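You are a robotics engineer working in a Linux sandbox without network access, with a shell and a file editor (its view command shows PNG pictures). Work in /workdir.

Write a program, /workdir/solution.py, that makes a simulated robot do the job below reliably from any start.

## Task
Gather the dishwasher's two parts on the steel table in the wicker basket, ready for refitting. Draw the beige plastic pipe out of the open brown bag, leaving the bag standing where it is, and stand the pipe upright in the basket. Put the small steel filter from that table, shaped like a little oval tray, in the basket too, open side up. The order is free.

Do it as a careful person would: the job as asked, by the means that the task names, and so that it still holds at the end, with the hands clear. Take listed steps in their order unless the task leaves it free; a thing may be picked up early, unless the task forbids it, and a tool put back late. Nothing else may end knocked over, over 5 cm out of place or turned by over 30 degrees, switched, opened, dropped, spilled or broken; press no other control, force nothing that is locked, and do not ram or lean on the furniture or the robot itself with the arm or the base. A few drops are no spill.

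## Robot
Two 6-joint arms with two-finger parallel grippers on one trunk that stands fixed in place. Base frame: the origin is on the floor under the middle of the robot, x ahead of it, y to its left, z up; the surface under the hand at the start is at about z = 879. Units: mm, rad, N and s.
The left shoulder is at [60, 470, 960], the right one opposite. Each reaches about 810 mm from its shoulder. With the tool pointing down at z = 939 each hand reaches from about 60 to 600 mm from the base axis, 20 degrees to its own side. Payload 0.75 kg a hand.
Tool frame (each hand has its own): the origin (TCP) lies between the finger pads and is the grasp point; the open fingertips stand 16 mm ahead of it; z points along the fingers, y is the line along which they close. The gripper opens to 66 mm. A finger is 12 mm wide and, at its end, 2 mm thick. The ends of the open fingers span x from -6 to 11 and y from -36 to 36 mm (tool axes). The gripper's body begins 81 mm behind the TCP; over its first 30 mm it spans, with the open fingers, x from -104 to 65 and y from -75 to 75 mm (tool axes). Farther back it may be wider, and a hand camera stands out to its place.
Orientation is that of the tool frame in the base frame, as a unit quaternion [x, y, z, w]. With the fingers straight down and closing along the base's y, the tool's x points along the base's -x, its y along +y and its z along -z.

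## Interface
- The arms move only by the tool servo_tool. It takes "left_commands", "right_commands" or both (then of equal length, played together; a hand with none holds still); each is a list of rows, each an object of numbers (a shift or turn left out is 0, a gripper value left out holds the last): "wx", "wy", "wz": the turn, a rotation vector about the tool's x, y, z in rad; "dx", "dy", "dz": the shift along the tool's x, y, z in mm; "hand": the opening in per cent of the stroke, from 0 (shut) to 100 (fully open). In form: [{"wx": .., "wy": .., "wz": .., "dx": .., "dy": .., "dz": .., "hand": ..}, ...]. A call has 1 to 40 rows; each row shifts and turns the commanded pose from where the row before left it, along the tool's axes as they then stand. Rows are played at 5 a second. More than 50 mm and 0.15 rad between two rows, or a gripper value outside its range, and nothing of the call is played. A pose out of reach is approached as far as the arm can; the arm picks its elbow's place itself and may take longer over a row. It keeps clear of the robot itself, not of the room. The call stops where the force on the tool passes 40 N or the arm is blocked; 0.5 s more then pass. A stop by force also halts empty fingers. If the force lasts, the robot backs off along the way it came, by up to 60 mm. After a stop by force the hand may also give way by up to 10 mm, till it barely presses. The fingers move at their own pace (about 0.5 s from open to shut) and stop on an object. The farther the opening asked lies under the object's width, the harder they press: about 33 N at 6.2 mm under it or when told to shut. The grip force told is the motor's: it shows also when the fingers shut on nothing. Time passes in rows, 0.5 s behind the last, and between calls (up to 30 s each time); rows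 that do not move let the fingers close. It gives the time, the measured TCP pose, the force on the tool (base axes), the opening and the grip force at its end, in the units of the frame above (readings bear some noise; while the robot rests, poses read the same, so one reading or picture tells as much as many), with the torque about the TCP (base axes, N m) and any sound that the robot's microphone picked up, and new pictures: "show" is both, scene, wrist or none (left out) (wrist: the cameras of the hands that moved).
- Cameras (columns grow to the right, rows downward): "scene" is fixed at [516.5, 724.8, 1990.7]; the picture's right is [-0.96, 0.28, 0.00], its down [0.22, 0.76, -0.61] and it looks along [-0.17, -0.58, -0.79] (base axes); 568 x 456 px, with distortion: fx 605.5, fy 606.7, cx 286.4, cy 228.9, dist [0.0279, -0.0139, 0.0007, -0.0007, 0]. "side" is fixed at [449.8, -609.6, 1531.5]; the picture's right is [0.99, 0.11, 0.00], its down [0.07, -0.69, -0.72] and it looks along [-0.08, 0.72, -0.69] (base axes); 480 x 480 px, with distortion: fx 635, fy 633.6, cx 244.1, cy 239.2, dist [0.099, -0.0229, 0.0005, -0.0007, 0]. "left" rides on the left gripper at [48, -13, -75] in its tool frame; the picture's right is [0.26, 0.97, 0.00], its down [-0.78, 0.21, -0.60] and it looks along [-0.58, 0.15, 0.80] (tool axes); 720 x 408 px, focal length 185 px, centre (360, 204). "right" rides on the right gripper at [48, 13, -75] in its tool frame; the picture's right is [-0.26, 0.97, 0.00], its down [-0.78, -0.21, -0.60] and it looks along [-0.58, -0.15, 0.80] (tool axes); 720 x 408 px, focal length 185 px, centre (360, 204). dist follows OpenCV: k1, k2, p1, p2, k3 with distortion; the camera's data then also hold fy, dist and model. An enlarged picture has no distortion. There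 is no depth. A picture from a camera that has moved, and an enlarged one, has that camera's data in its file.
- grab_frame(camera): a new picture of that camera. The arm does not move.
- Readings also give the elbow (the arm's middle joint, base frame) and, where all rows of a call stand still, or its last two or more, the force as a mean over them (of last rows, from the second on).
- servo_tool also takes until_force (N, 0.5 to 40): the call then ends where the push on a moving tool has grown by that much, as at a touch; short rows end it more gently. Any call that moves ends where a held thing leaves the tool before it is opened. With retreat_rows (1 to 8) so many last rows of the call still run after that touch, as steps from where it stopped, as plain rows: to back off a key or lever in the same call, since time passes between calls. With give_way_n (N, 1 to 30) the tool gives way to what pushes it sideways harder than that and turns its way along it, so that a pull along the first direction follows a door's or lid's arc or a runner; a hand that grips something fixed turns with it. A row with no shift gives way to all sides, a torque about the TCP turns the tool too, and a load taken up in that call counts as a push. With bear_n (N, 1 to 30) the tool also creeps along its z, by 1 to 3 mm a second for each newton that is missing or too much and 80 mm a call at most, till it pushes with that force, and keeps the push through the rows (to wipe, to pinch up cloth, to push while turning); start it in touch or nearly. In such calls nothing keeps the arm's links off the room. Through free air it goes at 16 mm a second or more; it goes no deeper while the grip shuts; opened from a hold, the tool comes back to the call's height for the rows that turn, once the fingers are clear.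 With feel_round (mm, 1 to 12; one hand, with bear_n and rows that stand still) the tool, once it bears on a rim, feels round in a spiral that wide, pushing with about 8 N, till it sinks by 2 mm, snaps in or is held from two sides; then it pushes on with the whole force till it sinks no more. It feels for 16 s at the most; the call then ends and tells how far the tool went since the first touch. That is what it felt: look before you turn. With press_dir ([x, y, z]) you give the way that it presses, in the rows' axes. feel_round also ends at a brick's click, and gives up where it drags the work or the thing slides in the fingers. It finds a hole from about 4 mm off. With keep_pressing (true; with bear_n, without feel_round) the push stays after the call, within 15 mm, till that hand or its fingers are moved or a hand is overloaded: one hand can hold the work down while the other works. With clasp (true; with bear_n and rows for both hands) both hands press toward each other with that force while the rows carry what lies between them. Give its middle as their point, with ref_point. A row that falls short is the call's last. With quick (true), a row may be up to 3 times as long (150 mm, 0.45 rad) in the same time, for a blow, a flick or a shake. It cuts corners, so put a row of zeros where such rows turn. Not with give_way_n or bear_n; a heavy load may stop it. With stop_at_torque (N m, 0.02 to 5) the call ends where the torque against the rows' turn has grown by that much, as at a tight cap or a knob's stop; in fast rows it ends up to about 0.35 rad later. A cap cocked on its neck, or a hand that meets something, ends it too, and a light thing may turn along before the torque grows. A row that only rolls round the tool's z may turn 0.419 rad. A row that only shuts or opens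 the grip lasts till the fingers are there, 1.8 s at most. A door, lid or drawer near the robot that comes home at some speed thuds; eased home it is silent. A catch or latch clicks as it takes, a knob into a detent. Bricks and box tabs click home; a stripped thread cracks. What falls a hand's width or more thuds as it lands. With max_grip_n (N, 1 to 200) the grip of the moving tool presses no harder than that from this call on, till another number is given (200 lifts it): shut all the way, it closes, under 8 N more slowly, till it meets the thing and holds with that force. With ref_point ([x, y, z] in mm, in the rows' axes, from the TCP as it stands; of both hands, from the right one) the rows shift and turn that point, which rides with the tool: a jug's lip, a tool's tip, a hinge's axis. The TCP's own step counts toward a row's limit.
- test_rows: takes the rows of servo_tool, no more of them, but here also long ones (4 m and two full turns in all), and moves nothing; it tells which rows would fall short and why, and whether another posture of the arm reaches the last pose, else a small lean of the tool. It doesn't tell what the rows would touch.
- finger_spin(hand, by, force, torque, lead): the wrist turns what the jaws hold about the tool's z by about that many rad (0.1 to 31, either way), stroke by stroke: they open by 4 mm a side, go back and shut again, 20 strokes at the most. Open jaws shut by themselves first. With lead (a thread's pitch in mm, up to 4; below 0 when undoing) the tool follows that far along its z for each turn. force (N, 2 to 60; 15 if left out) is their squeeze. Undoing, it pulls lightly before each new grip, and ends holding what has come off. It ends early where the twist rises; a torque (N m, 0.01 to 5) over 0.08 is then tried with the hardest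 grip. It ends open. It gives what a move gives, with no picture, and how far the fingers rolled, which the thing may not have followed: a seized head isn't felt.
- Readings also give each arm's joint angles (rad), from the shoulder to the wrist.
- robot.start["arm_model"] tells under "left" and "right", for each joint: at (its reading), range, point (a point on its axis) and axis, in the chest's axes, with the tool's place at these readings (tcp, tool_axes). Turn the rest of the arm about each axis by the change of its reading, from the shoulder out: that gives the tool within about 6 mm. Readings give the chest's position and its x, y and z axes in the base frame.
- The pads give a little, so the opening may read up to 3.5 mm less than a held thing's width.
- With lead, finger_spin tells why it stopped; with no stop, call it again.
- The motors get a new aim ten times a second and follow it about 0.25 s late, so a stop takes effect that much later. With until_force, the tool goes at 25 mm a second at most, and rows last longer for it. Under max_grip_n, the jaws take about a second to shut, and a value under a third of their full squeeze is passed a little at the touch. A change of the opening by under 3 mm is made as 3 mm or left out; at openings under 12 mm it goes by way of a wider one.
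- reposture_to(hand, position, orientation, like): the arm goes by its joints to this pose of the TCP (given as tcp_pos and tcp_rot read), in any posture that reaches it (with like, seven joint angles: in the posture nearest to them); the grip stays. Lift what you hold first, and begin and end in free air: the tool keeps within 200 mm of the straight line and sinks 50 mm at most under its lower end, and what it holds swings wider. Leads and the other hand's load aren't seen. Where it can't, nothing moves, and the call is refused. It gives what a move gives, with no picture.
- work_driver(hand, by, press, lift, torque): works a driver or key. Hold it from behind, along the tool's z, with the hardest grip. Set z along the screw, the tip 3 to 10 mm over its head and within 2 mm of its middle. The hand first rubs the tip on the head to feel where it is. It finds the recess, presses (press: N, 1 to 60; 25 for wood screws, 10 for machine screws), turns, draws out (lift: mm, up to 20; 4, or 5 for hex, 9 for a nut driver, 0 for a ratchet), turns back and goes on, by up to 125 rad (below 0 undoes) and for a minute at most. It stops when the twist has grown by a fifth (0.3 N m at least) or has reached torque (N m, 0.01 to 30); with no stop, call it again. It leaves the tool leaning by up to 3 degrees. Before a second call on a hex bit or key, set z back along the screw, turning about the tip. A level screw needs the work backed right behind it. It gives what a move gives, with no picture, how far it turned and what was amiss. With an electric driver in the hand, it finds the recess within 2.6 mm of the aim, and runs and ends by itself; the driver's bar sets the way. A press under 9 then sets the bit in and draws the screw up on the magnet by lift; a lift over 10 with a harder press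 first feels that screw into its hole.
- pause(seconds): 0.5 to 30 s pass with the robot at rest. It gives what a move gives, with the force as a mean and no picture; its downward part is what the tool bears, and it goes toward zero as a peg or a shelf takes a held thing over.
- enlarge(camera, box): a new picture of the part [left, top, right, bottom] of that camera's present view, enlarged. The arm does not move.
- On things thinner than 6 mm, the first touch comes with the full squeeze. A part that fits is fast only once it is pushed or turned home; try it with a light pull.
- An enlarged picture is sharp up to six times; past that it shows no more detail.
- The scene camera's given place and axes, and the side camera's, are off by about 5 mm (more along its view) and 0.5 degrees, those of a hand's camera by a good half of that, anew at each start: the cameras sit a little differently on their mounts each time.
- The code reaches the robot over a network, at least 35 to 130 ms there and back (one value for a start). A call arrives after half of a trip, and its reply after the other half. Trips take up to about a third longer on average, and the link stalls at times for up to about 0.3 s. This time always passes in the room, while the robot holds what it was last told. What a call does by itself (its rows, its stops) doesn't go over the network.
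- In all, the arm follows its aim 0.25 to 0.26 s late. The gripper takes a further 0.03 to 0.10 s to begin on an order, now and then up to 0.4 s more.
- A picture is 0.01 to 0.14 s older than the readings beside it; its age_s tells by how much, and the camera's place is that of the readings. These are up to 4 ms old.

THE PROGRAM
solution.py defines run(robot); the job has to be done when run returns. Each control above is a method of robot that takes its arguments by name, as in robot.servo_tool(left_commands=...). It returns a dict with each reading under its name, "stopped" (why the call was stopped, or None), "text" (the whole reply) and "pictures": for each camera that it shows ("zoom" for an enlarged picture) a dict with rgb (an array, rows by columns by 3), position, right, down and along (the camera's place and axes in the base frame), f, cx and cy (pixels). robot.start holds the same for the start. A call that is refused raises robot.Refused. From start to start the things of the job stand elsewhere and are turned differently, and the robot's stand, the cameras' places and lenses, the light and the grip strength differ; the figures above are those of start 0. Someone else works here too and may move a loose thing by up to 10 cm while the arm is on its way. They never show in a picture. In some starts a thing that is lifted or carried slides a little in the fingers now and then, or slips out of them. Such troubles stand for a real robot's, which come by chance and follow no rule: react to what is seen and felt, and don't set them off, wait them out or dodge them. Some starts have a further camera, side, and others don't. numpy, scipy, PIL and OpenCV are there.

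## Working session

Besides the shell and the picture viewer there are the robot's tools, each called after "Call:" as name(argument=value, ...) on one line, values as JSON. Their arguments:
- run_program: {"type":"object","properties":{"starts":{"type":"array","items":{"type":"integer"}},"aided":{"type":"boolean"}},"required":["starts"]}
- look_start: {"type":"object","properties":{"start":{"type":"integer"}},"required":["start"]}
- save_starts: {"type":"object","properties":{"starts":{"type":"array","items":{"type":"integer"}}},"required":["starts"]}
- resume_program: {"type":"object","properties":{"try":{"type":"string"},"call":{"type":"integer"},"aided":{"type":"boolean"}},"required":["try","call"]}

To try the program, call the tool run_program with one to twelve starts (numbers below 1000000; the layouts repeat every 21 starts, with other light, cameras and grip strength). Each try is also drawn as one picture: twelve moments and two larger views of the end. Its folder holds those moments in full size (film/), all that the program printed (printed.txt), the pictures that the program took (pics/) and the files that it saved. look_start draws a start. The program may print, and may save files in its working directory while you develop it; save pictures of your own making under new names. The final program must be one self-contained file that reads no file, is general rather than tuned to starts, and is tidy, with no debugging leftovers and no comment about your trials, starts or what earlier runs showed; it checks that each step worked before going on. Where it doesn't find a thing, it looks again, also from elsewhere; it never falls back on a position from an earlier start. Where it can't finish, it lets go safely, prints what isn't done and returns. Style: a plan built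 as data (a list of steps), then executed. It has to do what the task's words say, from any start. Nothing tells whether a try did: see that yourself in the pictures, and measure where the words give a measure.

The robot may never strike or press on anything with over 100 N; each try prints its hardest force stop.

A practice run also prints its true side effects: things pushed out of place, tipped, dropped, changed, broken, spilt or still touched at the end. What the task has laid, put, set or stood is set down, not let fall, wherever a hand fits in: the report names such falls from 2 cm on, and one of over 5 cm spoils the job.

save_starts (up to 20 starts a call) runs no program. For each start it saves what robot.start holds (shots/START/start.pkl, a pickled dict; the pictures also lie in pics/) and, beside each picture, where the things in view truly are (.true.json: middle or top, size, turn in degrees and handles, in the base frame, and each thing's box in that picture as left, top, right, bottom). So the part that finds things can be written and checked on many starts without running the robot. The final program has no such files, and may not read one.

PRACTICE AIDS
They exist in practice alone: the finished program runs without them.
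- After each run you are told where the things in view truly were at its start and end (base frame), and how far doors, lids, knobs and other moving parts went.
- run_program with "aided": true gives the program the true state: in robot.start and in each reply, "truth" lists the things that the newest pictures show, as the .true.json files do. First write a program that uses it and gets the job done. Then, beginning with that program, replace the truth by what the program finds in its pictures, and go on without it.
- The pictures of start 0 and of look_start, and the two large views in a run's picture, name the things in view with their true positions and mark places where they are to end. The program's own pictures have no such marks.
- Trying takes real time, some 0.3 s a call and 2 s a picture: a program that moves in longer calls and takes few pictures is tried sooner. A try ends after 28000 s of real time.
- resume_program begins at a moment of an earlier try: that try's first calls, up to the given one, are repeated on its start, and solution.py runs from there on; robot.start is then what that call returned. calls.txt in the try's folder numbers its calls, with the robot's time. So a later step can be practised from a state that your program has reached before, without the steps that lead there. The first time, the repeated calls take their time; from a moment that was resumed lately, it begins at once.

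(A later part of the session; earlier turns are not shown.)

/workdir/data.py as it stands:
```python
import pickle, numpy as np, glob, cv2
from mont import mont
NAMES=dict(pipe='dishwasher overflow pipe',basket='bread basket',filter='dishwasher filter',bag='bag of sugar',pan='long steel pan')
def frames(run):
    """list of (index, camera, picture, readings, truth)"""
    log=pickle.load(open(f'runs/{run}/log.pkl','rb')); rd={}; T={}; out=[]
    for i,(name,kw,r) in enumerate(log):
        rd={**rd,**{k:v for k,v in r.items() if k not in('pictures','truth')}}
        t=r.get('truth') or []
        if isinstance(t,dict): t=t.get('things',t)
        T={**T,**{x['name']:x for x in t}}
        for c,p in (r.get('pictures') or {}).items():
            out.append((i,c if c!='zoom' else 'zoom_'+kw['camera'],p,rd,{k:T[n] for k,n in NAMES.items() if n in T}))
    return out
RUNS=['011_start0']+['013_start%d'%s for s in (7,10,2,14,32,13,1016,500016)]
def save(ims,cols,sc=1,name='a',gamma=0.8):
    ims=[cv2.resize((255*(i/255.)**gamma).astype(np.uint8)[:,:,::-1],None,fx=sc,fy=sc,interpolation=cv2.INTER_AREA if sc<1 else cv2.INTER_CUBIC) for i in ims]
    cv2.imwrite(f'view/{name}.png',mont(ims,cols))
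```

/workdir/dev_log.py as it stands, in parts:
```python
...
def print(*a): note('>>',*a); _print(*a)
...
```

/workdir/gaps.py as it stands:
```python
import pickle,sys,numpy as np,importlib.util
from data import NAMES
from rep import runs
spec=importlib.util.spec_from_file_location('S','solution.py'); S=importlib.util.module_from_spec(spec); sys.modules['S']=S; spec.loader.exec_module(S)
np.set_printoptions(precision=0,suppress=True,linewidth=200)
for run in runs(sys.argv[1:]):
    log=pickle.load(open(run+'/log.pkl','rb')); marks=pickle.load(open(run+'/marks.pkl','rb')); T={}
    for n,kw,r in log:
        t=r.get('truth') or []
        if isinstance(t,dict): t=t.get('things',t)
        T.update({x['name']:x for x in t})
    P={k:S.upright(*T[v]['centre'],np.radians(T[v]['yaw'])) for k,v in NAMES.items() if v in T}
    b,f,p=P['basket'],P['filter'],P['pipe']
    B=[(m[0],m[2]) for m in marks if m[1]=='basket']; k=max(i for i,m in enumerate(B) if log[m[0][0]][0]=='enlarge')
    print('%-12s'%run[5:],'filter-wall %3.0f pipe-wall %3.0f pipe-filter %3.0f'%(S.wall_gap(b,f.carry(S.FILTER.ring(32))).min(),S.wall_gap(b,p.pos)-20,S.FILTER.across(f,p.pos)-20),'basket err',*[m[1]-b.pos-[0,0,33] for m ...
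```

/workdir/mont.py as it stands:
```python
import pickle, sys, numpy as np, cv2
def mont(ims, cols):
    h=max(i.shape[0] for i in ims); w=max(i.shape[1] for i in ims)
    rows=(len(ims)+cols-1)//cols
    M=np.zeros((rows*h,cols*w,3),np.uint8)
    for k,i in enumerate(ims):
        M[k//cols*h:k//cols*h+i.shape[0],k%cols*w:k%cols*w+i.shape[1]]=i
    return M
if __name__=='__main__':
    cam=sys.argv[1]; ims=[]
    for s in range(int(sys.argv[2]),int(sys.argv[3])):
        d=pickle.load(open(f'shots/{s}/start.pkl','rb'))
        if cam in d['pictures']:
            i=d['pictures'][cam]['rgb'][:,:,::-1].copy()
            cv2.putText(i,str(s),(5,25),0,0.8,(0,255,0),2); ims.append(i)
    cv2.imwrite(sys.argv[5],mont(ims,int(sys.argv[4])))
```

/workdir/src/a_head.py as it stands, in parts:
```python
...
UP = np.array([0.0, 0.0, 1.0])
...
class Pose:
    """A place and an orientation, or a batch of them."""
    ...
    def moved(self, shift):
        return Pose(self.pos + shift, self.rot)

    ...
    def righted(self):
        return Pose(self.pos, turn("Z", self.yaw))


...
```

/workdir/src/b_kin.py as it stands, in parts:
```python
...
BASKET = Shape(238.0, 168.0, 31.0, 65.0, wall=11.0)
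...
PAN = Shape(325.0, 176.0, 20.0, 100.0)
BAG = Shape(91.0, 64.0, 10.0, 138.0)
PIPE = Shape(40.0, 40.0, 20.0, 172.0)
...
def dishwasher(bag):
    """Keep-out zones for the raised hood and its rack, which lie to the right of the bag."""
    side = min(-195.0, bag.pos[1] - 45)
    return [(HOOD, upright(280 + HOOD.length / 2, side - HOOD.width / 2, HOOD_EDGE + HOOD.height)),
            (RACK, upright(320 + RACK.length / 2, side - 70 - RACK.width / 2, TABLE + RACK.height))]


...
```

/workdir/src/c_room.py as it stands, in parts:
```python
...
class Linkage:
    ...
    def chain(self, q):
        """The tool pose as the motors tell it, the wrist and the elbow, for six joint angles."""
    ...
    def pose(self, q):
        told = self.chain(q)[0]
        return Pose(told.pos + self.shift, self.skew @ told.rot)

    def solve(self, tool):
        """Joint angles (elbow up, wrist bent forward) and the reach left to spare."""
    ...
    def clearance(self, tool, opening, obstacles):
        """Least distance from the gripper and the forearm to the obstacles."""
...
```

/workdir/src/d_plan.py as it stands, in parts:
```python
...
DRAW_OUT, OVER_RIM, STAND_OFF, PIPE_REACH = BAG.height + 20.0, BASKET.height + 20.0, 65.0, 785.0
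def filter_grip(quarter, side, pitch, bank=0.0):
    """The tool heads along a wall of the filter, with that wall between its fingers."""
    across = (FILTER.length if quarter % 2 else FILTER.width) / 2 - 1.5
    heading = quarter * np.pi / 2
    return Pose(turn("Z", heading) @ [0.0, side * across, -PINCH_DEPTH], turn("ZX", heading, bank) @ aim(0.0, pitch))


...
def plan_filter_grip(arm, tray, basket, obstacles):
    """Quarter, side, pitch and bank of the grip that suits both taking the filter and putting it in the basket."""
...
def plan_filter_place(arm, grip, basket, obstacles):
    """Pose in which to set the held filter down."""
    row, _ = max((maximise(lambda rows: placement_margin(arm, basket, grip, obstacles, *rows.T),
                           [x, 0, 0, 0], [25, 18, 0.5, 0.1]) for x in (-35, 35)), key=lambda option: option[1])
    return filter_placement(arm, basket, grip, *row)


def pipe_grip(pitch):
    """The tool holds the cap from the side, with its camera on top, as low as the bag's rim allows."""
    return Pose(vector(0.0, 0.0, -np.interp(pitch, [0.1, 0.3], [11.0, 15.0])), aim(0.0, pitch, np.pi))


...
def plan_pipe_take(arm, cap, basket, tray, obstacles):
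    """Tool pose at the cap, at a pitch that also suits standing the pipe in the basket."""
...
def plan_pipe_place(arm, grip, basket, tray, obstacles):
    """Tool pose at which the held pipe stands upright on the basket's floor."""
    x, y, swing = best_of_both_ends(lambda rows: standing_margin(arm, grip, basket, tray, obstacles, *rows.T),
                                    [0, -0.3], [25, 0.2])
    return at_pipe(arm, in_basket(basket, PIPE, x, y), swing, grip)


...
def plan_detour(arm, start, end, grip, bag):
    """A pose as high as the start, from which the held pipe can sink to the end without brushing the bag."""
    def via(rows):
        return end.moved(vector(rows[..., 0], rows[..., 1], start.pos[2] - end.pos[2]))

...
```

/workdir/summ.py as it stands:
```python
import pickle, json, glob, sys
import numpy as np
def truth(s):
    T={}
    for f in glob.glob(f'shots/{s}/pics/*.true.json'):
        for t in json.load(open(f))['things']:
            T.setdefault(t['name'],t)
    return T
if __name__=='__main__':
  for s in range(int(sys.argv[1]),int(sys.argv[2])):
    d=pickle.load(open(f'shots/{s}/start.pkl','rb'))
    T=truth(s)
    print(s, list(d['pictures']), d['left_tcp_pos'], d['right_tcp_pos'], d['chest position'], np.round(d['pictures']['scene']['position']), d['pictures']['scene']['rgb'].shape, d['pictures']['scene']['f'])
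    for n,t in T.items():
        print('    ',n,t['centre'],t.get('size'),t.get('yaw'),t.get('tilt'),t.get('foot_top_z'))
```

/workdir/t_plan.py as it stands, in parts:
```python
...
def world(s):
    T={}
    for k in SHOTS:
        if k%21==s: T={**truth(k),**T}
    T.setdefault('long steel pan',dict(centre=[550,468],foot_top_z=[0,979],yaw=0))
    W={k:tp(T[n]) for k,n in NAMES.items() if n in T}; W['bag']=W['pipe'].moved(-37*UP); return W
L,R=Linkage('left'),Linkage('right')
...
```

```bash
cd /workdir && cat > t_plan3.py <<'EOF'
from t_plan import *
for s in (1,5,9,15,18,19,20):
    W=world(s); Bk=W['basket']
    obs=[(PAN,W['pan']),(BAG,W['bag']),(PIPE,W['pipe']),(BASKET,Bk)]
    p=plan_filter_grip(L,W['filter'],Bk,obs); g=filter_grip(*p[:3]); pose=plan_filter_place(L,g,Bk,obs); tray=pose.righted()
    ob=[(BAG,W['bag']),(BASKET,Bk)]+dishwasher(W['bag'])
    tool=plan_pipe_take(R,W['pipe'].pos,Bk,tray,ob); pitch=np.arcsin(-tool.rot[2,2]); gp=pipe_grip(pitch); put=plan_pipe_place(R,gp,Bk,tray,ob)
    top=tool.moved(160*UP); above=put.moved(OVER_RIM*UP); via=plan_detour(R,top,above,gp,W['bag'])
    print(s,'bag',W['bag'].pos,'top',top.pos,'via',via.pos)
    for a,b in((top,via),(via,above)):
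        R.goal=R.solve(a)[0]
        sh=np.linspace(0,1,7)[:,None]; spin=Rotation.from_matrix(a.rot.T@b.rot).as_rotvec()
        P=Pose(a.pos+sh*(b.pos-a.pos),a.rot@Rotation.from_rotvec(sh*spin).as_matrix())
        _,w,e=R.chain(R.solve(P)[0])
        print('   hood',R.clearance(P,38.,ob[2:3]).round(),'bag',R.clearance(P,38.,ob[:1]).round(),'wrist',w[0].round(),w[-1].round(),'elbow',e[0].round(),e[-1].round())
EOF
python3 t_plan3.py
```

```text
1 bag [ 441. -150. 1017.] top [ 441. -150. 1199.] via [ 409.97   -2.56 1199.  ]
   hood [34. 41. 46. 51. 54. 56. 58.] bag [134. 140. 143. 144. 146. 147. 149.] wrist [ 256. -115. 1265.] [ 241.  -86. 1265.] elbow [ 111. -377. 1247.] [ 113. -356. 1239.]
   hood [58. 62. 67. 72. 79. 84. 89.] bag [149. 140. 132. 125. 119. 113. 109.] wrist [ 241.  -86. 1265.] [ 241.  -86. 1191.] elbow [ 113. -356. 1239.] [ 115. -354. 1238.]
5 bag [ 460. -150. 1017.] top [ 460. -150. 1199.] via [ 498.16   53.74 1199.  ]
   hood [32. 39. 39. 39. 41. 48. 63.] bag [133. 134. 132. 131. 132. 136. 144.] wrist [ 279.  -97. 1265.] [ 331.  -34. 1265.] elbow [ 128. -354. 1235.] [ 183. -272. 1158.]
   hood [ 63.  71.  79.  85.  92.  99. 107.] bag [144. 137. 132. 128. 124. 121. 119.] wrist [ 331.  -34. 1265.] [ 347.   -9. 1191.] elbow [ 183. -272. 1158.] [ 191. -260. 1139.]
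9 bag [ 570.  -88. 1017.] top [ 570.  -88. 1199.] via [ 480.96   59.   1199.  ]
   hood [32. 35. 40. 46. 55. 65. 78.] bag [133. 141. 150. 159. 169. 180. 192.] wrist [ 380.  -88. 1261.] [ 307.  -17. 1261.] elbow [ 194. -310. 1184.] [ 172. -264. 1156.]
   hood [78. 80. 82. 85. 88. 92. 96.] bag [192. 183. 173. 163. 153. 143. 134.] wrist [ 307.  -17. 1261.] [ 307.  -16. 1187.] elbow [ 172. -264. 1156.] [ 164. -279. 1176.]
15 bag [ 570. -120. 1017.] top [ 570. -120. 1199.] via [ 491.41   26.75 1199.  ]
   hood [40. 38. 37. 38. 40. 44. 49.] bag [132. 143. 153. 161. 170. 178. 187.] wrist [ 385.  -79. 1263.] [ 316.  -45. 1263.] elbow [ 203. -298. 1169.] [ 166. -293. 1186.]
   hood [49. 54. 58. 64. 69. 76. 82.] bag [187. 180. 170. 160. 149. 139. 130.] wrist [ 316.  -45. 1263.] [ 316.  -45. 1189.] elbow [ 166. -293. 1186.] [ 161. -302. 1195.]
18 bag [ 441. -100. 1017.] top [ 441. -100. 1199.] via [ 508.93   26.25 1199.  ]
   hood [36. 35. 34. 29. 28. 33. 47.] bag [146. 139. 131. 125. 120. 118. 117.] wrist [ 257. -101. 1278.] [ 342.  -50. 1278.] elbow [ 117. -363. 1241.] [ 187. -281. 1164.]
   hood [47. 55. 63. 72. 79. 86. 94.] bag [117. 106.  95.  85.  75.  67.  61.] wrist [ 342.  -50. 1278.] [ 359.  -24. 1204.] elbow [ 187. -281. 1164.] [ 195. -269. 1147.]
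19 bag [ 520. -116. 1017.] top [ 520. -116. 1199.] via [ 459.8    12.39 1199.  ]
   hood [43. 40. 40. 42. 44. 46. 47.] bag [133. 143. 151. 158. 163. 168. 172.] wrist [ 341.  -56. 1265.] [ 284.  -55. 1265.] elbow [ 180. -293. 1179.] [ 144. -314. 1210.]
   hood [47. 52. 57. 62. 67. 73. 80.] bag [172. 164. 157. 148. 137. 126. 116.] wrist [ 284.  -55. 1265.] [ 284.  -55. 1191.] elbow [ 144. -314. 1210.] [ 142. -318. 1213.]
20 bag [ 508. -100. 1017.] top [ 508. -100. 1199.] via [ 469.52   61.57 1199.  ]
   hood [33. 39. 45. 51. 58. 65. 74.] bag [133. 140. 143. 146. 150. 154. 159.] wrist [ 322.  -66. 1264.] [ 298.  -19. 1264.] elbow [ 162. -313. 1202.] [ 166. -270. 1166.]
   hood [74. 77. 80. 83. 87. 90. 94.] bag [159. 151. 143. 137. 131. 126. 121.] wrist [ 298.  -19. 1264.] [ 298.  -19. 1190.] elbow [ 166. -270. 1166.] [ 158. -284. 1182.]
```

```bash
cd /workdir && python3 - <<'EOF'
import pickle,numpy as np,cv2
from data import save
ims=[]
for s in (1,5,9,18):
    d=pickle.load(open(f'shots/{s}/start.pkl','rb'))
    for c in ('scene','side'):
        if c in d['pictures']: ims.append(cv2.resize(d['pictures'][c]['rgb'],(520,440)))
    print(s,{c:np.round(p['position']) for c,p in d['pictures'].items()})
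save(ims[:6],3)
EOF
```

```text
1 {'scene': array([ 564.,  648., 1968.]), 'right': array([ 226.,  -82., 1215.]), 'left': array([ 223.,   90., 1213.]), 'side': array([ -37.,  797., 2291.])}
5 {'scene': array([-136.,  944., 2266.]), 'right': array([ 226.,  -81., 1214.]), 'left': array([ 254.,  171., 1215.]), 'side': array([ 537.,  564., 1709.])}
9 {'scene': array([  99.,  337., 1880.]), 'right': array([ 405., -722., 1209.]), 'left': array([ 209.,  120., 1214.]), 'side': array([ 622.,  651., 2152.])}
18 {'scene': array([ 470.,  650., 1582.]), 'right': array([ 233.,  -56., 1213.]), 'left': array([ 261.,  162., 1214.]), 'side': array([ 543., 1203., 2084.])}
```

Call:
run_program(starts=[9,10,18,7], aided=true)

```text
start 9: the program ran to its end; ended at 146 s after 80 calls; force stops 0; side effects: none; picture: runs/019_start9/film.png
truly, at the start (base frame, mm): dishwasher overflow pipe middle [570.0, -88.0, 968.0], turned 180.0 degrees; bread basket middle [554.0, 69.0, 911.0], turned -18.0 degrees; dishwasher filter middle [472.0, 289.0, 895.0], turned -33.0 degrees; wash rack middle [625.0, -514.0, 921.0], turned -90.0 degrees; hood washer spray arm middle [625.0, -514.0, 808.0], turned to 0.0 degrees (shut 0.0, open 360.0); bag of sugar middle [570.0, -88.0, 948.0], turned 180.0 degrees
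truly, at the end (base frame, mm): dishwasher overflow pipe middle [490.0, 58.0, 969.0], turned -157.0 degrees; bread basket middle [554.0, 69.0, 911.0], turned -18.0 degrees; dishwasher filter middle [571.0, 57.0, 899.0], turned -72.0 degrees; soup spoon middle [500.0, 588.0, 884.0], turned -180.0 degrees; wash rack middle [625.0, -514.0, 921.0], turned -90.0 degrees; hood washer spray arm middle [625.0, -514.0, 808.0], turned to 0.0 degrees (shut 0.0, open 360.0); long steel pan middle [550.0, 468.0, 929.0], turned -180.0 degrees; hood washer power switch middle [311.0, -364.0, 728.0], turned to -0.0 degrees (shut 0.0, open 50.0); ramekin drawer middle [510.0, 538.0, 758.0], slid to 0.0 (shut 0.0, open 384.0)
truly, parts that move: hood washer spray arm turns from 0 (shut) to 360 (open) degrees: 0 at the start, 0 to 0 on the way, 0 at the end; spoon drawer slides from 0 (shut) to 384 (open) mm: 0 at the start, 0 to 0 on the way, 0 at the end; ramekin drawer slides from 0 (shut) to 384 (open) mm: 0 at the start, 0 to 0 on the way, 0 at the end; hood washer power switch turns from 0 (shut) to 50 (open) degrees: -0 at the start, -0 to -0 on the way, -0 at the end; hood washer start button slides from 0 (shut) to 5 (open) mm: -0 at the start, -0 to -0 on the way, -0 at the end
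Done: the filter lies in the basket, open side up
Done: the pipe stands upright in the basket

start 10: the program ran to its end; ended at 154 s after 86 calls; force stops 0; side effects: none; picture: runs/019_start10/film.png
truly, at the start (base frame, mm): dishwasher overflow pipe middle [620.0, -100.0, 968.0], turned 180.0 degrees; bread basket middle [680.0, 88.0, 911.0], turned -140.0 degrees; dishwasher filter middle [461.0, 225.0, 895.0], turned 156.0 degrees; wash rack middle [575.0, -564.0, 921.0], turned -90.0 degrees; long steel pan middle [500.0, 418.0, 929.0], turned 180.0 degrees; hood washer spray arm middle [575.0, -564.0, 808.0], turned to 0.0 degrees (shut 0.0, open 360.0); spoon drawer middle [460.0, 48.0, 758.0], slid to 0.0 (shut 0.0, open 384.0); soup spoon middle [450.0, 538.0, 884.0], turned 180.0 degrees
truly, at the end (base frame, mm): dishwasher overflow pipe middle [600.0, 67.0, 969.0], turned -139.0 degrees; bread basket middle [680.0, 88.0, 911.0], turned -140.0 degrees; dishwasher filter middle [682.0, 92.0, 899.0], turned 132.0 degrees; fork middle [450.0, 588.0, 884.0], turned 180.0 degrees; wash rack middle [575.0, -564.0, 921.0], turned -90.0 degrees; soup spoon middle [450.0, 538.0, 884.0], turned 180.0 degrees; hood washer spray arm middle [575.0, -564.0, 808.0], turned to 0.0 degrees (shut 0.0, open 360.0); long steel pan middle [500.0, 418.0, 929.0], turned 180.0 degrees; hood washer power switch middle [261.0, -414.0, 728.0], turned to -0.0 degrees (shut 0.0, open 50.0); ramekin drawer middle [460.0, 488.0, 758.0], slid to 0.0 (shut 0.0, open 384.0)
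truly, parts that move: hood washer spray arm turns from 0 (shut) to 360 (open) degrees: 0 at the start, 0 to 0 on the way, 0 at the end; spoon drawer slides from 0 (shut) to 384 (open) mm: 0 at the start, 0 to 0 on the way, 0 at the end; ramekin drawer slides from 0 (shut) to 384 (open) mm: 0 at the start, 0 to 0 on the way, 0 at the end; hood washer power switch turns from 0 (shut) to 50 (open) degrees: -0 at the start, -0 to -0 on the way, -0 at the end
Done: the filter lies in the basket, open side up
Done: the pipe stands upright in the basket

start 18: the program ran to its end; ended at 151 s after 81 calls; force stops 0; side effects: none; picture: runs/019_start18/film.png
truly, at the start (base frame, mm): dishwasher overflow pipe middle [441.0, -100.0, 968.0], turned 180.0 degrees; bread basket middle [476.0, 64.0, 911.0], turned -176.0 degrees; dishwasher filter middle [485.0, 232.0, 895.0], turned 46.0 degrees; bag of sugar middle [441.0, -100.0, 948.0], turned 180.0 degrees; long steel pan middle [500.0, 418.0, 929.0], turned 180.0 degrees; spoon drawer middle [460.0, 48.0, 758.0], slid to 0.0 (shut 0.0, open 384.0)
truly, at the end (base frame, mm): dishwasher overflow pipe middle [525.0, 83.0, 969.0], turned -163.0 degrees; bread basket middle [476.0, 64.0, 911.0], turned -176.0 degrees; dishwasher filter middle [436.0, 72.0, 899.0], turned -85.0 degrees; fork middle [450.0, 588.0, 884.0], turned 180.0 degrees; wash rack middle [575.0, -564.0, 921.0], turned -90.0 degrees; soup spoon middle [450.0, 538.0, 884.0], turned 180.0 degrees; hood washer spray arm middle [575.0, -564.0, 808.0], turned to 0.0 degrees (shut 0.0, open 360.0); long steel pan middle [500.0, 418.0, 929.0], turned 180.0 degrees
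truly, parts that move: spoon drawer slides from 0 (shut) to 384 (open) mm: 0 at the start, 0 to 0 on the way, 0 at the end; ramekin drawer slides from 0 (shut) to 384 (open) mm: 0 at the start, 0 to 0 on the way, 0 at the end; hood washer power switch turns from 0 (shut) to 50 (open) degrees: -0 at the start, -0 to -0 on the way, -0 at the end; hood washer spray arm turns from 0 (shut) to 360 (open) degrees: 0 at the start, 0 to 0 on the way, 0 at the end; hood washer start button slides from 0 (shut) to 5 (open) mm: -0 at the start, -0 to -0 on the way, -0 at the end
Done: the filter lies in the basket, open side up
Done: the pipe stands upright in the basket

start 7: the program ran to its end; ended at 146 s after 82 calls; force stops 0; side effects: none; picture: runs/019_start7/film.png
truly, at the start (base frame, mm): dishwasher overflow pipe middle [696.0, -100.0, 968.0], turned 180.0 degrees; bread basket middle [651.0, 57.0, 911.0], turned -165.0 degrees; dishwasher filter middle [549.0, 251.0, 895.0], turned -27.0 degrees; wash rack middle [575.0, -564.0, 921.0], turned -90.0 degrees; long steel pan middle [500.0, 418.0, 929.0], turned -180.0 degrees; hood washer spray arm middle [575.0, -564.0, 808.0], turned to 0.0 degrees (shut 0.0, open 360.0); spoon drawer middle [460.0, 48.0, 758.0], slid to 0.0 (shut 0.0, open 384.0)
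truly, at the end (base frame, mm): dishwasher overflow pipe middle [597.0, 12.0, 969.0], turned 180.0 degrees; bread basket middle [651.0, 57.0, 911.0], turned -165.0 degrees; dishwasher filter middle [664.0, 57.0, 899.0], turned -39.0 degrees; soup spoon middle [450.0, 638.0, 884.0], turned -180.0 degrees; wash rack middle [575.0, -564.0, 921.0], turned -90.0 degrees; fork middle [450.0, 588.0, 884.0], turned 180.0 degrees; soup spoon middle [450.0, 538.0, 884.0], turned -180.0 degrees; hood washer spray arm middle [575.0, -564.0, 808.0], turned to 0.0 degrees (shut 0.0, open 360.0); long steel pan middle [500.0, 418.0, 929.0], turned -180.0 degrees; hood washer power switch middle [261.0, -414.0, 728.0], turned to -0.0 degrees (shut 0.0, open 50.0); ramekin drawer middle [460.0, 488.0, 758.0], slid to 0.0 (shut 0.0, open 384.0)
truly, parts that move: hood washer spray arm turns from 0 (shut) to 360 (open) degrees: 0 at the start, 0 to 0 on the way, 0 at the end; spoon drawer slides from 0 (shut) to 384 (open) mm: 0 at the start, 0 to 0 on the way, 0 at the end; ramekin drawer slides from 0 (shut) to 384 (open) mm: 0 at the start, 0 to 0 on the way, 0 at the end; hood washer power switch turns from 0 (shut) to 50 (open) degrees: -0 at the start, -0 to -0 on the way, -0 at the end; hood washer start button slides from 0 (shut) to 5 (open) mm: -0 at the start, -0 to -0 on the way, -0 at the end
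Done: the filter lies in the basket, open side up
Done: the pipe stands upright in the basket
```

```bash
cd /workdir && python3 rep.py 019; python3 gaps.py 019 | cut -c1-62; grep -v truth runs/019_start9/notes.txt | cut -c1-170
```

```text
019_start7 t143 l w2.9 rel filter h+0 tilt0 w3.2; r w35.7 rel pipe h+0 tilt1 w35.1; moved {} tilt {'filter': 24} stops 0 minmatch bas 0.19 fil 0.75 pip 0.70 bag 0.77 pan 0.79
019_start9 t143 l w3.1 rel filter h+0 tilt0 w2.9; r w37.8 rel pipe h+0 tilt1 w37.8; moved {} tilt {'pipe': 2, 'filter': 12} stops 0 minmatch bas 0.68 fil 0.64 pip 0.67 bag 0.76 pan 0.77
019_start10 t151 l w3.1 rel filter h+0 tilt0 w2.9; r w36.8 rel pipe h+0 tilt1 w36.8; moved {} tilt {'pipe': 2, 'filter': 10} stops 0 minmatch bas 0.37 fil 0.74 pip 0.64 bag 0.67 pan 0.67
019_start18 t148 l w3.0 rel filter h-1 tilt7 w3.0; r w38.7 rel pipe h+0 tilt0 w38.7; moved {} tilt {'pipe': 2, 'filter': 13} stops 0 minmatch bas 0.34 fil 0.74 pip 0.56 bag 0.74 pan 0.81
019_start7   filter-wall  23 pipe-wall  24 pipe-filter  24 bas
019_start9   filter-wall  20 pipe-wall  23 pipe-filter  23 bas
019_start10  filter-wall  25 pipe-wall  13 pipe-filter  26 bas
019_start18  filter-wall  16 pipe-wall  37 pipe-filter  36 bas
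== clear the view #1 t0.0
   end left [ 290.  707. 1090.] w 65.9 shift [0. 0. 0.] skew [0. 0. 0.] load None
   end right [ 376. -570. 1091.] w 65.9 shift [0. 0. 0.] skew [0. 0. 0.] load None
== look #6 t10.2
     find basket #[6] match 0.90 share 1.00 trust 0.90 [540.  66. 944.] yaw 162 tilt 0.0 
     find filter #[6] match 0.87 share 1.00 trust 0.87 [460. 286. 911.] yaw 146 tilt 0.0 
     near basket #[6] match 0.90 share 1.00 trust 0.90 [540.  66. 944.] yaw 162 tilt 0.0 moved [ 0.3 -0.   0. ]
     find bag #[6] match 0.76 share 1.00 trust 0.76 [ 558.  -92. 1017.] yaw -1 tilt 0.0 
     near basket #[6] match 0.90 share 1.00 trust 0.90 [540.  66. 944.] yaw 162 tilt 0.0 moved [ 0.3 -0.   0. ]
== look over the filter #7 t10.2
     near basket #[8] match 0.81 share 0.75 trust 0.70 [549.  74. 943.] yaw 161 tilt 0.0 moved [ 8.9  7.9 -1.1]
     near filter #[8] match 0.73 share 1.00 trust 0.73 [464. 282. 905.] yaw 146 tilt 0.0 moved [ 4.1 -3.4 -5.6]
     find pan #[8] match 0.77 share 0.83 trust 0.70 [541. 463. 982.] yaw -0 tilt 0.0 
   end left [ 324.  284. 1140.] w 65.9 shift [-9. -8.  7.] skew [ 0.3 -1.8  0.1] load None
== reach for the filter #9 t15.6
     track basket #[10] match 0.79 share 0.54 trust 0.58 [541.  67. 953.] yaw 162 tilt 0.0 moved [0.6 1.6 8.5]
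     near filter #[10] match 0.86 share 1.00 trust 0.86 [463. 282. 906.] yaw 147 tilt 0.0 moved [-1.5 -0.1 -4.6]
     track filter #[13] match 0.79 share 0.84 trust 0.72 [462. 283. 913.] yaw 147 tilt 0.0 moved [-1.2  0.9  1.8]
     track filter #[15] match 0.83 share 0.79 trust 0.74 [462. 284. 911.] yaw 147 tilt 0.0 moved [-0.1  0.5  0.4]
   end left [444. 256. 940.] w 33.0 shift [ -9. -10.   1.] skew [ 0.7 -2.2 -0.3] load None
== pinch the filter and lift it #16 t27.3
   end left [ 446.  257. 1031.] w 2.3 shift [ -9. -10.   1.] skew [ 0.7 -2.2 -0.3] load (array([ 0., 32., -9.]), 'tilt 0.5')
== carry the filter over the basket #19 t34.7
     track basket #[20] match 0.83 share 0.29 trust 0.45 [545.  65. 944.] yaw 161 tilt 0.0 moved [ 5.2 -0.2  0. ]
     track basket #[21] match 0.83 share 0.31 trust 0.47 [541.  66. 944.] yaw 162 tilt 0.0 moved [ 0.5 -0.1  0. ]
     track basket #[23] match 0.77 share 0.28 trust 0.41 [541.  65. 944.] yaw 161 tilt 0.0 moved [ 0.6 -0.9  0. ]
     track basket #[24] match 0.83 share 0.31 trust 0.46 [541.  65. 944.] yaw 162 tilt 0.0 moved [ 0.5 -0.6  0. ]
   end left [527.  52. 995.] w 2.3 shift [-15.  -9.   1.] skew [ 0.4 -1.6  0.7] load (array([ 0., 32., -9.]), 'tilt 9.8')
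== set the filter down #25 t40.8
     track basket #[33] match 0.78 share 0.47 trust 0.53 [541.  65. 943.] yaw 162 tilt 0.0 moved [ 0.7 -0.9 -0.7]
     near filter #[33] match 0.79 share 1.00 trust 0.79 [557.  54. 916.] yaw 108 tilt 0.0 moved [-1.6 -5.4 -2.3]
   end left [528.  51. 984.] w 19.9 shift [-16.  -8.   1.] skew [ 0.4 -1.6  0.7] load None
== withdraw #34 t60.9
   end left [ 275.  698. 1093.] w 19.9 shift [-16.  -8.   1.] skew [ 0.4 -1.6  0.7] load None
== look #37 t68.3
     find basket #[37] match 0.89 share 1.00 trust 0.89 [540.  66. 944.] yaw 162 tilt 0.0 
     near filter #[37] match 0.88 share 1.00 trust 0.88 [558.  53. 915.] yaw 107 tilt 0.0 moved [ 1.2 -1.3  0. ]
     near basket #[37] match 0.89 share 1.00 trust 0.89 [540.  66. 944.] yaw 162 tilt 0.0 moved [ 0.2 -0.1  0. ]
== look #38 t68.3
     find basket #[38] match 0.89 share 1.00 trust 0.89 [540.  66. 944.] yaw 162 tilt 0.0 
     near bag #[38] match 0.77 share 1.00 trust 0.77 [ 558.  -92. 1017.] yaw 0 tilt 0.0 moved [0.3 0.  0. ]
     near basket #[38] match 0.89 share 1.00 trust 0.89 [540.  66. 944.] yaw 162 tilt 0.0 moved [ 0.1 -0.1  0. ]
== face the pipe #39 t68.3
     near pipe #[43] match 0.81 share 1.00 trust 0.81 [ 560.  -64. 1065.] yaw 5 tilt 0.0 moved [ 2.6 27.9 10.6]
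   end right [ 457.  -85. 1125.] w 65.9 shift [  0.   0. -11.] skew [ 0.6  4.  -3.9] load None
== look into the basket #44 t80.1
     near basket #[45] match 0.82 share 0.75 trust 0.71 [532.  92. 941.] yaw 162 tilt 0.0 moved [-8.5 26.5 -2.5]
     near pipe #[47] match 0.80 share 1.00 trust 0.80 [ 567.  -90. 1058.] yaw -3 tilt 0.0 moved [-1.8 -0.1  1.8]
== reach for the pipe #48 t84.1
     track pipe #[49] match 0.84 share 1.00 trust 0.84 [ 563.  -87. 1052.] yaw 2 tilt 0.0 moved [-4.4  2.9 -1.9]
     track pipe #[51] match 0.78 share 1.00 trust 0.78 [ 563.  -86. 1052.] yaw -1 tilt 0.0 moved [ 0.5  1.  -1.6]
     track pipe #[53] match 0.80 share 1.00 trust 0.80 [ 563.  -86. 1053.] yaw -2 tilt 0.0 moved [-0.1  0.5 -0.5]
   end right [ 563.  -84. 1042.] w 65.9 shift [  8. -27.  -8.] skew [ 1.3  3.1 -4.8] load None
== draw the pipe out of the bag #54 t92.5
   end right [ 563.  -87. 1201.] w 37.8 shift [  8. -27.  -8.] skew [ 1.3  3.1 -4.8] load (array([  0.3,   0.3, -13.2]), 'tilt 0.4')
== carry the pipe over the basket #56 t100.0
     held held #[56] match 0.69 share 1.00 [ 563.  -84. 1216.] tilt 0.8 moved [-0.1  3.6  1.7] true tilt 2
     held held #[59] match 0.69 share 1.00 [ 473.   59. 1135.] tilt 1.2 moved [ 0.4 -0.1  0.1] true tilt 2
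     track basket #[59] match 0.91 share 0.22 trust 0.43 [541.  63. 944.] yaw 161 tilt 0.0 moved [ 1.  -2.7  0. ]
     track basket #[60] match 0.89 share 0.74 trust 0.77 [540.  65. 944.] yaw 162 tilt 0.0 moved [ 0.1 -0.4  0. ]
   end right [ 472.   54. 1123.] w 37.8 shift [  7. -24.  -8.] skew [ 0.4  4.1 -3.3] load (array([ -0.5,  -2.8, -15. ]), 'tilt 0.2')
== stand the pipe #63 t111.5
     held held #[67] match 0.63 share 1.00 [ 472.   57. 1054.] tilt 1.5 moved [-0.   0.2 -0.8] true tilt 1
     track basket #[73] match 0.68 share 0.75 trust 0.59 [538.  68. 943.] yaw 162 tilt 0.0 moved [-2.1  2.8 -1.2]
     near pipe #[73] match 0.83 share 1.00 trust 0.83 [ 477.   56. 1055.] yaw -4 tilt 0.0 moved [ 4.9 -1.   1.4]
     track pipe #[73] match 0.67 share 1.00 trust 0.67 [ 477.   56. 1055.] yaw -4 tilt 0.6 moved [ 0.1  0.  -0.2]
   end right [ 418.   30. 1063.] w 65.7 shift [ 10. -27.  -7.] skew [ 0.4  3.  -5.1] load None
== withdraw #74 t133.1
   end right [ 380. -593. 1089.] w 65.7 shift [ 10. -27.  -7.] skew [ 0.4  3.  -5.1] load None
== look #78 t143.9
     find basket #[78] match 0.88 share 1.00 trust 0.88 [540.  66. 944.] yaw 162 tilt 0.0 
     near pipe #[78] match 0.76 share 1.00 trust 0.76 [ 479.   54. 1055.] yaw -3 tilt 0.0 moved [ 2.1 -2.4  0. ]
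     near basket #[78] match 0.88 share 1.00 trust 0.88 [541.  66. 944.] yaw 162 tilt 0.0 moved [ 0.3 -0.2  0. ]
== last look #79 t143.9
     find basket #[79] match 0.88 share 1.00 trust 0.88 [540.  66. 944.] yaw 162 tilt 0.0 
     near filter #[79] match 0.64 share 1.00 trust 0.64 [557.  53. 915.] yaw 105 tilt 0.0 moved [-0.5 -0.7  0. ]
     near basket #[79] match 0.88 share 1.00 trust 0.88 [540.  66. 944.] yaw 162 tilt 0.0 moved [ 0.2 -0.1  0. ]
>> Done: the filter lies in the basket, open side up
== last look #80 t143.9
     find basket #[80] match 0.88 share 1.00 trust 0.88 [540.  66. 944.] yaw 162 tilt 0.0 
     near pipe #[80] match 0.76 share 1.00 trust 0.76 [ 479.   54. 1055.] yaw 5 tilt 0.0 moved [0.2 0.  0. ]
     near basket #[80] match 0.88 share 1.00 trust 0.88 [540.  66. 944.] yaw 162 tilt 0.0 moved [ 0.1 -0.2  0. ]
>> Done: the pipe stands upright in the basket
== withdraw #81 t143.9
```

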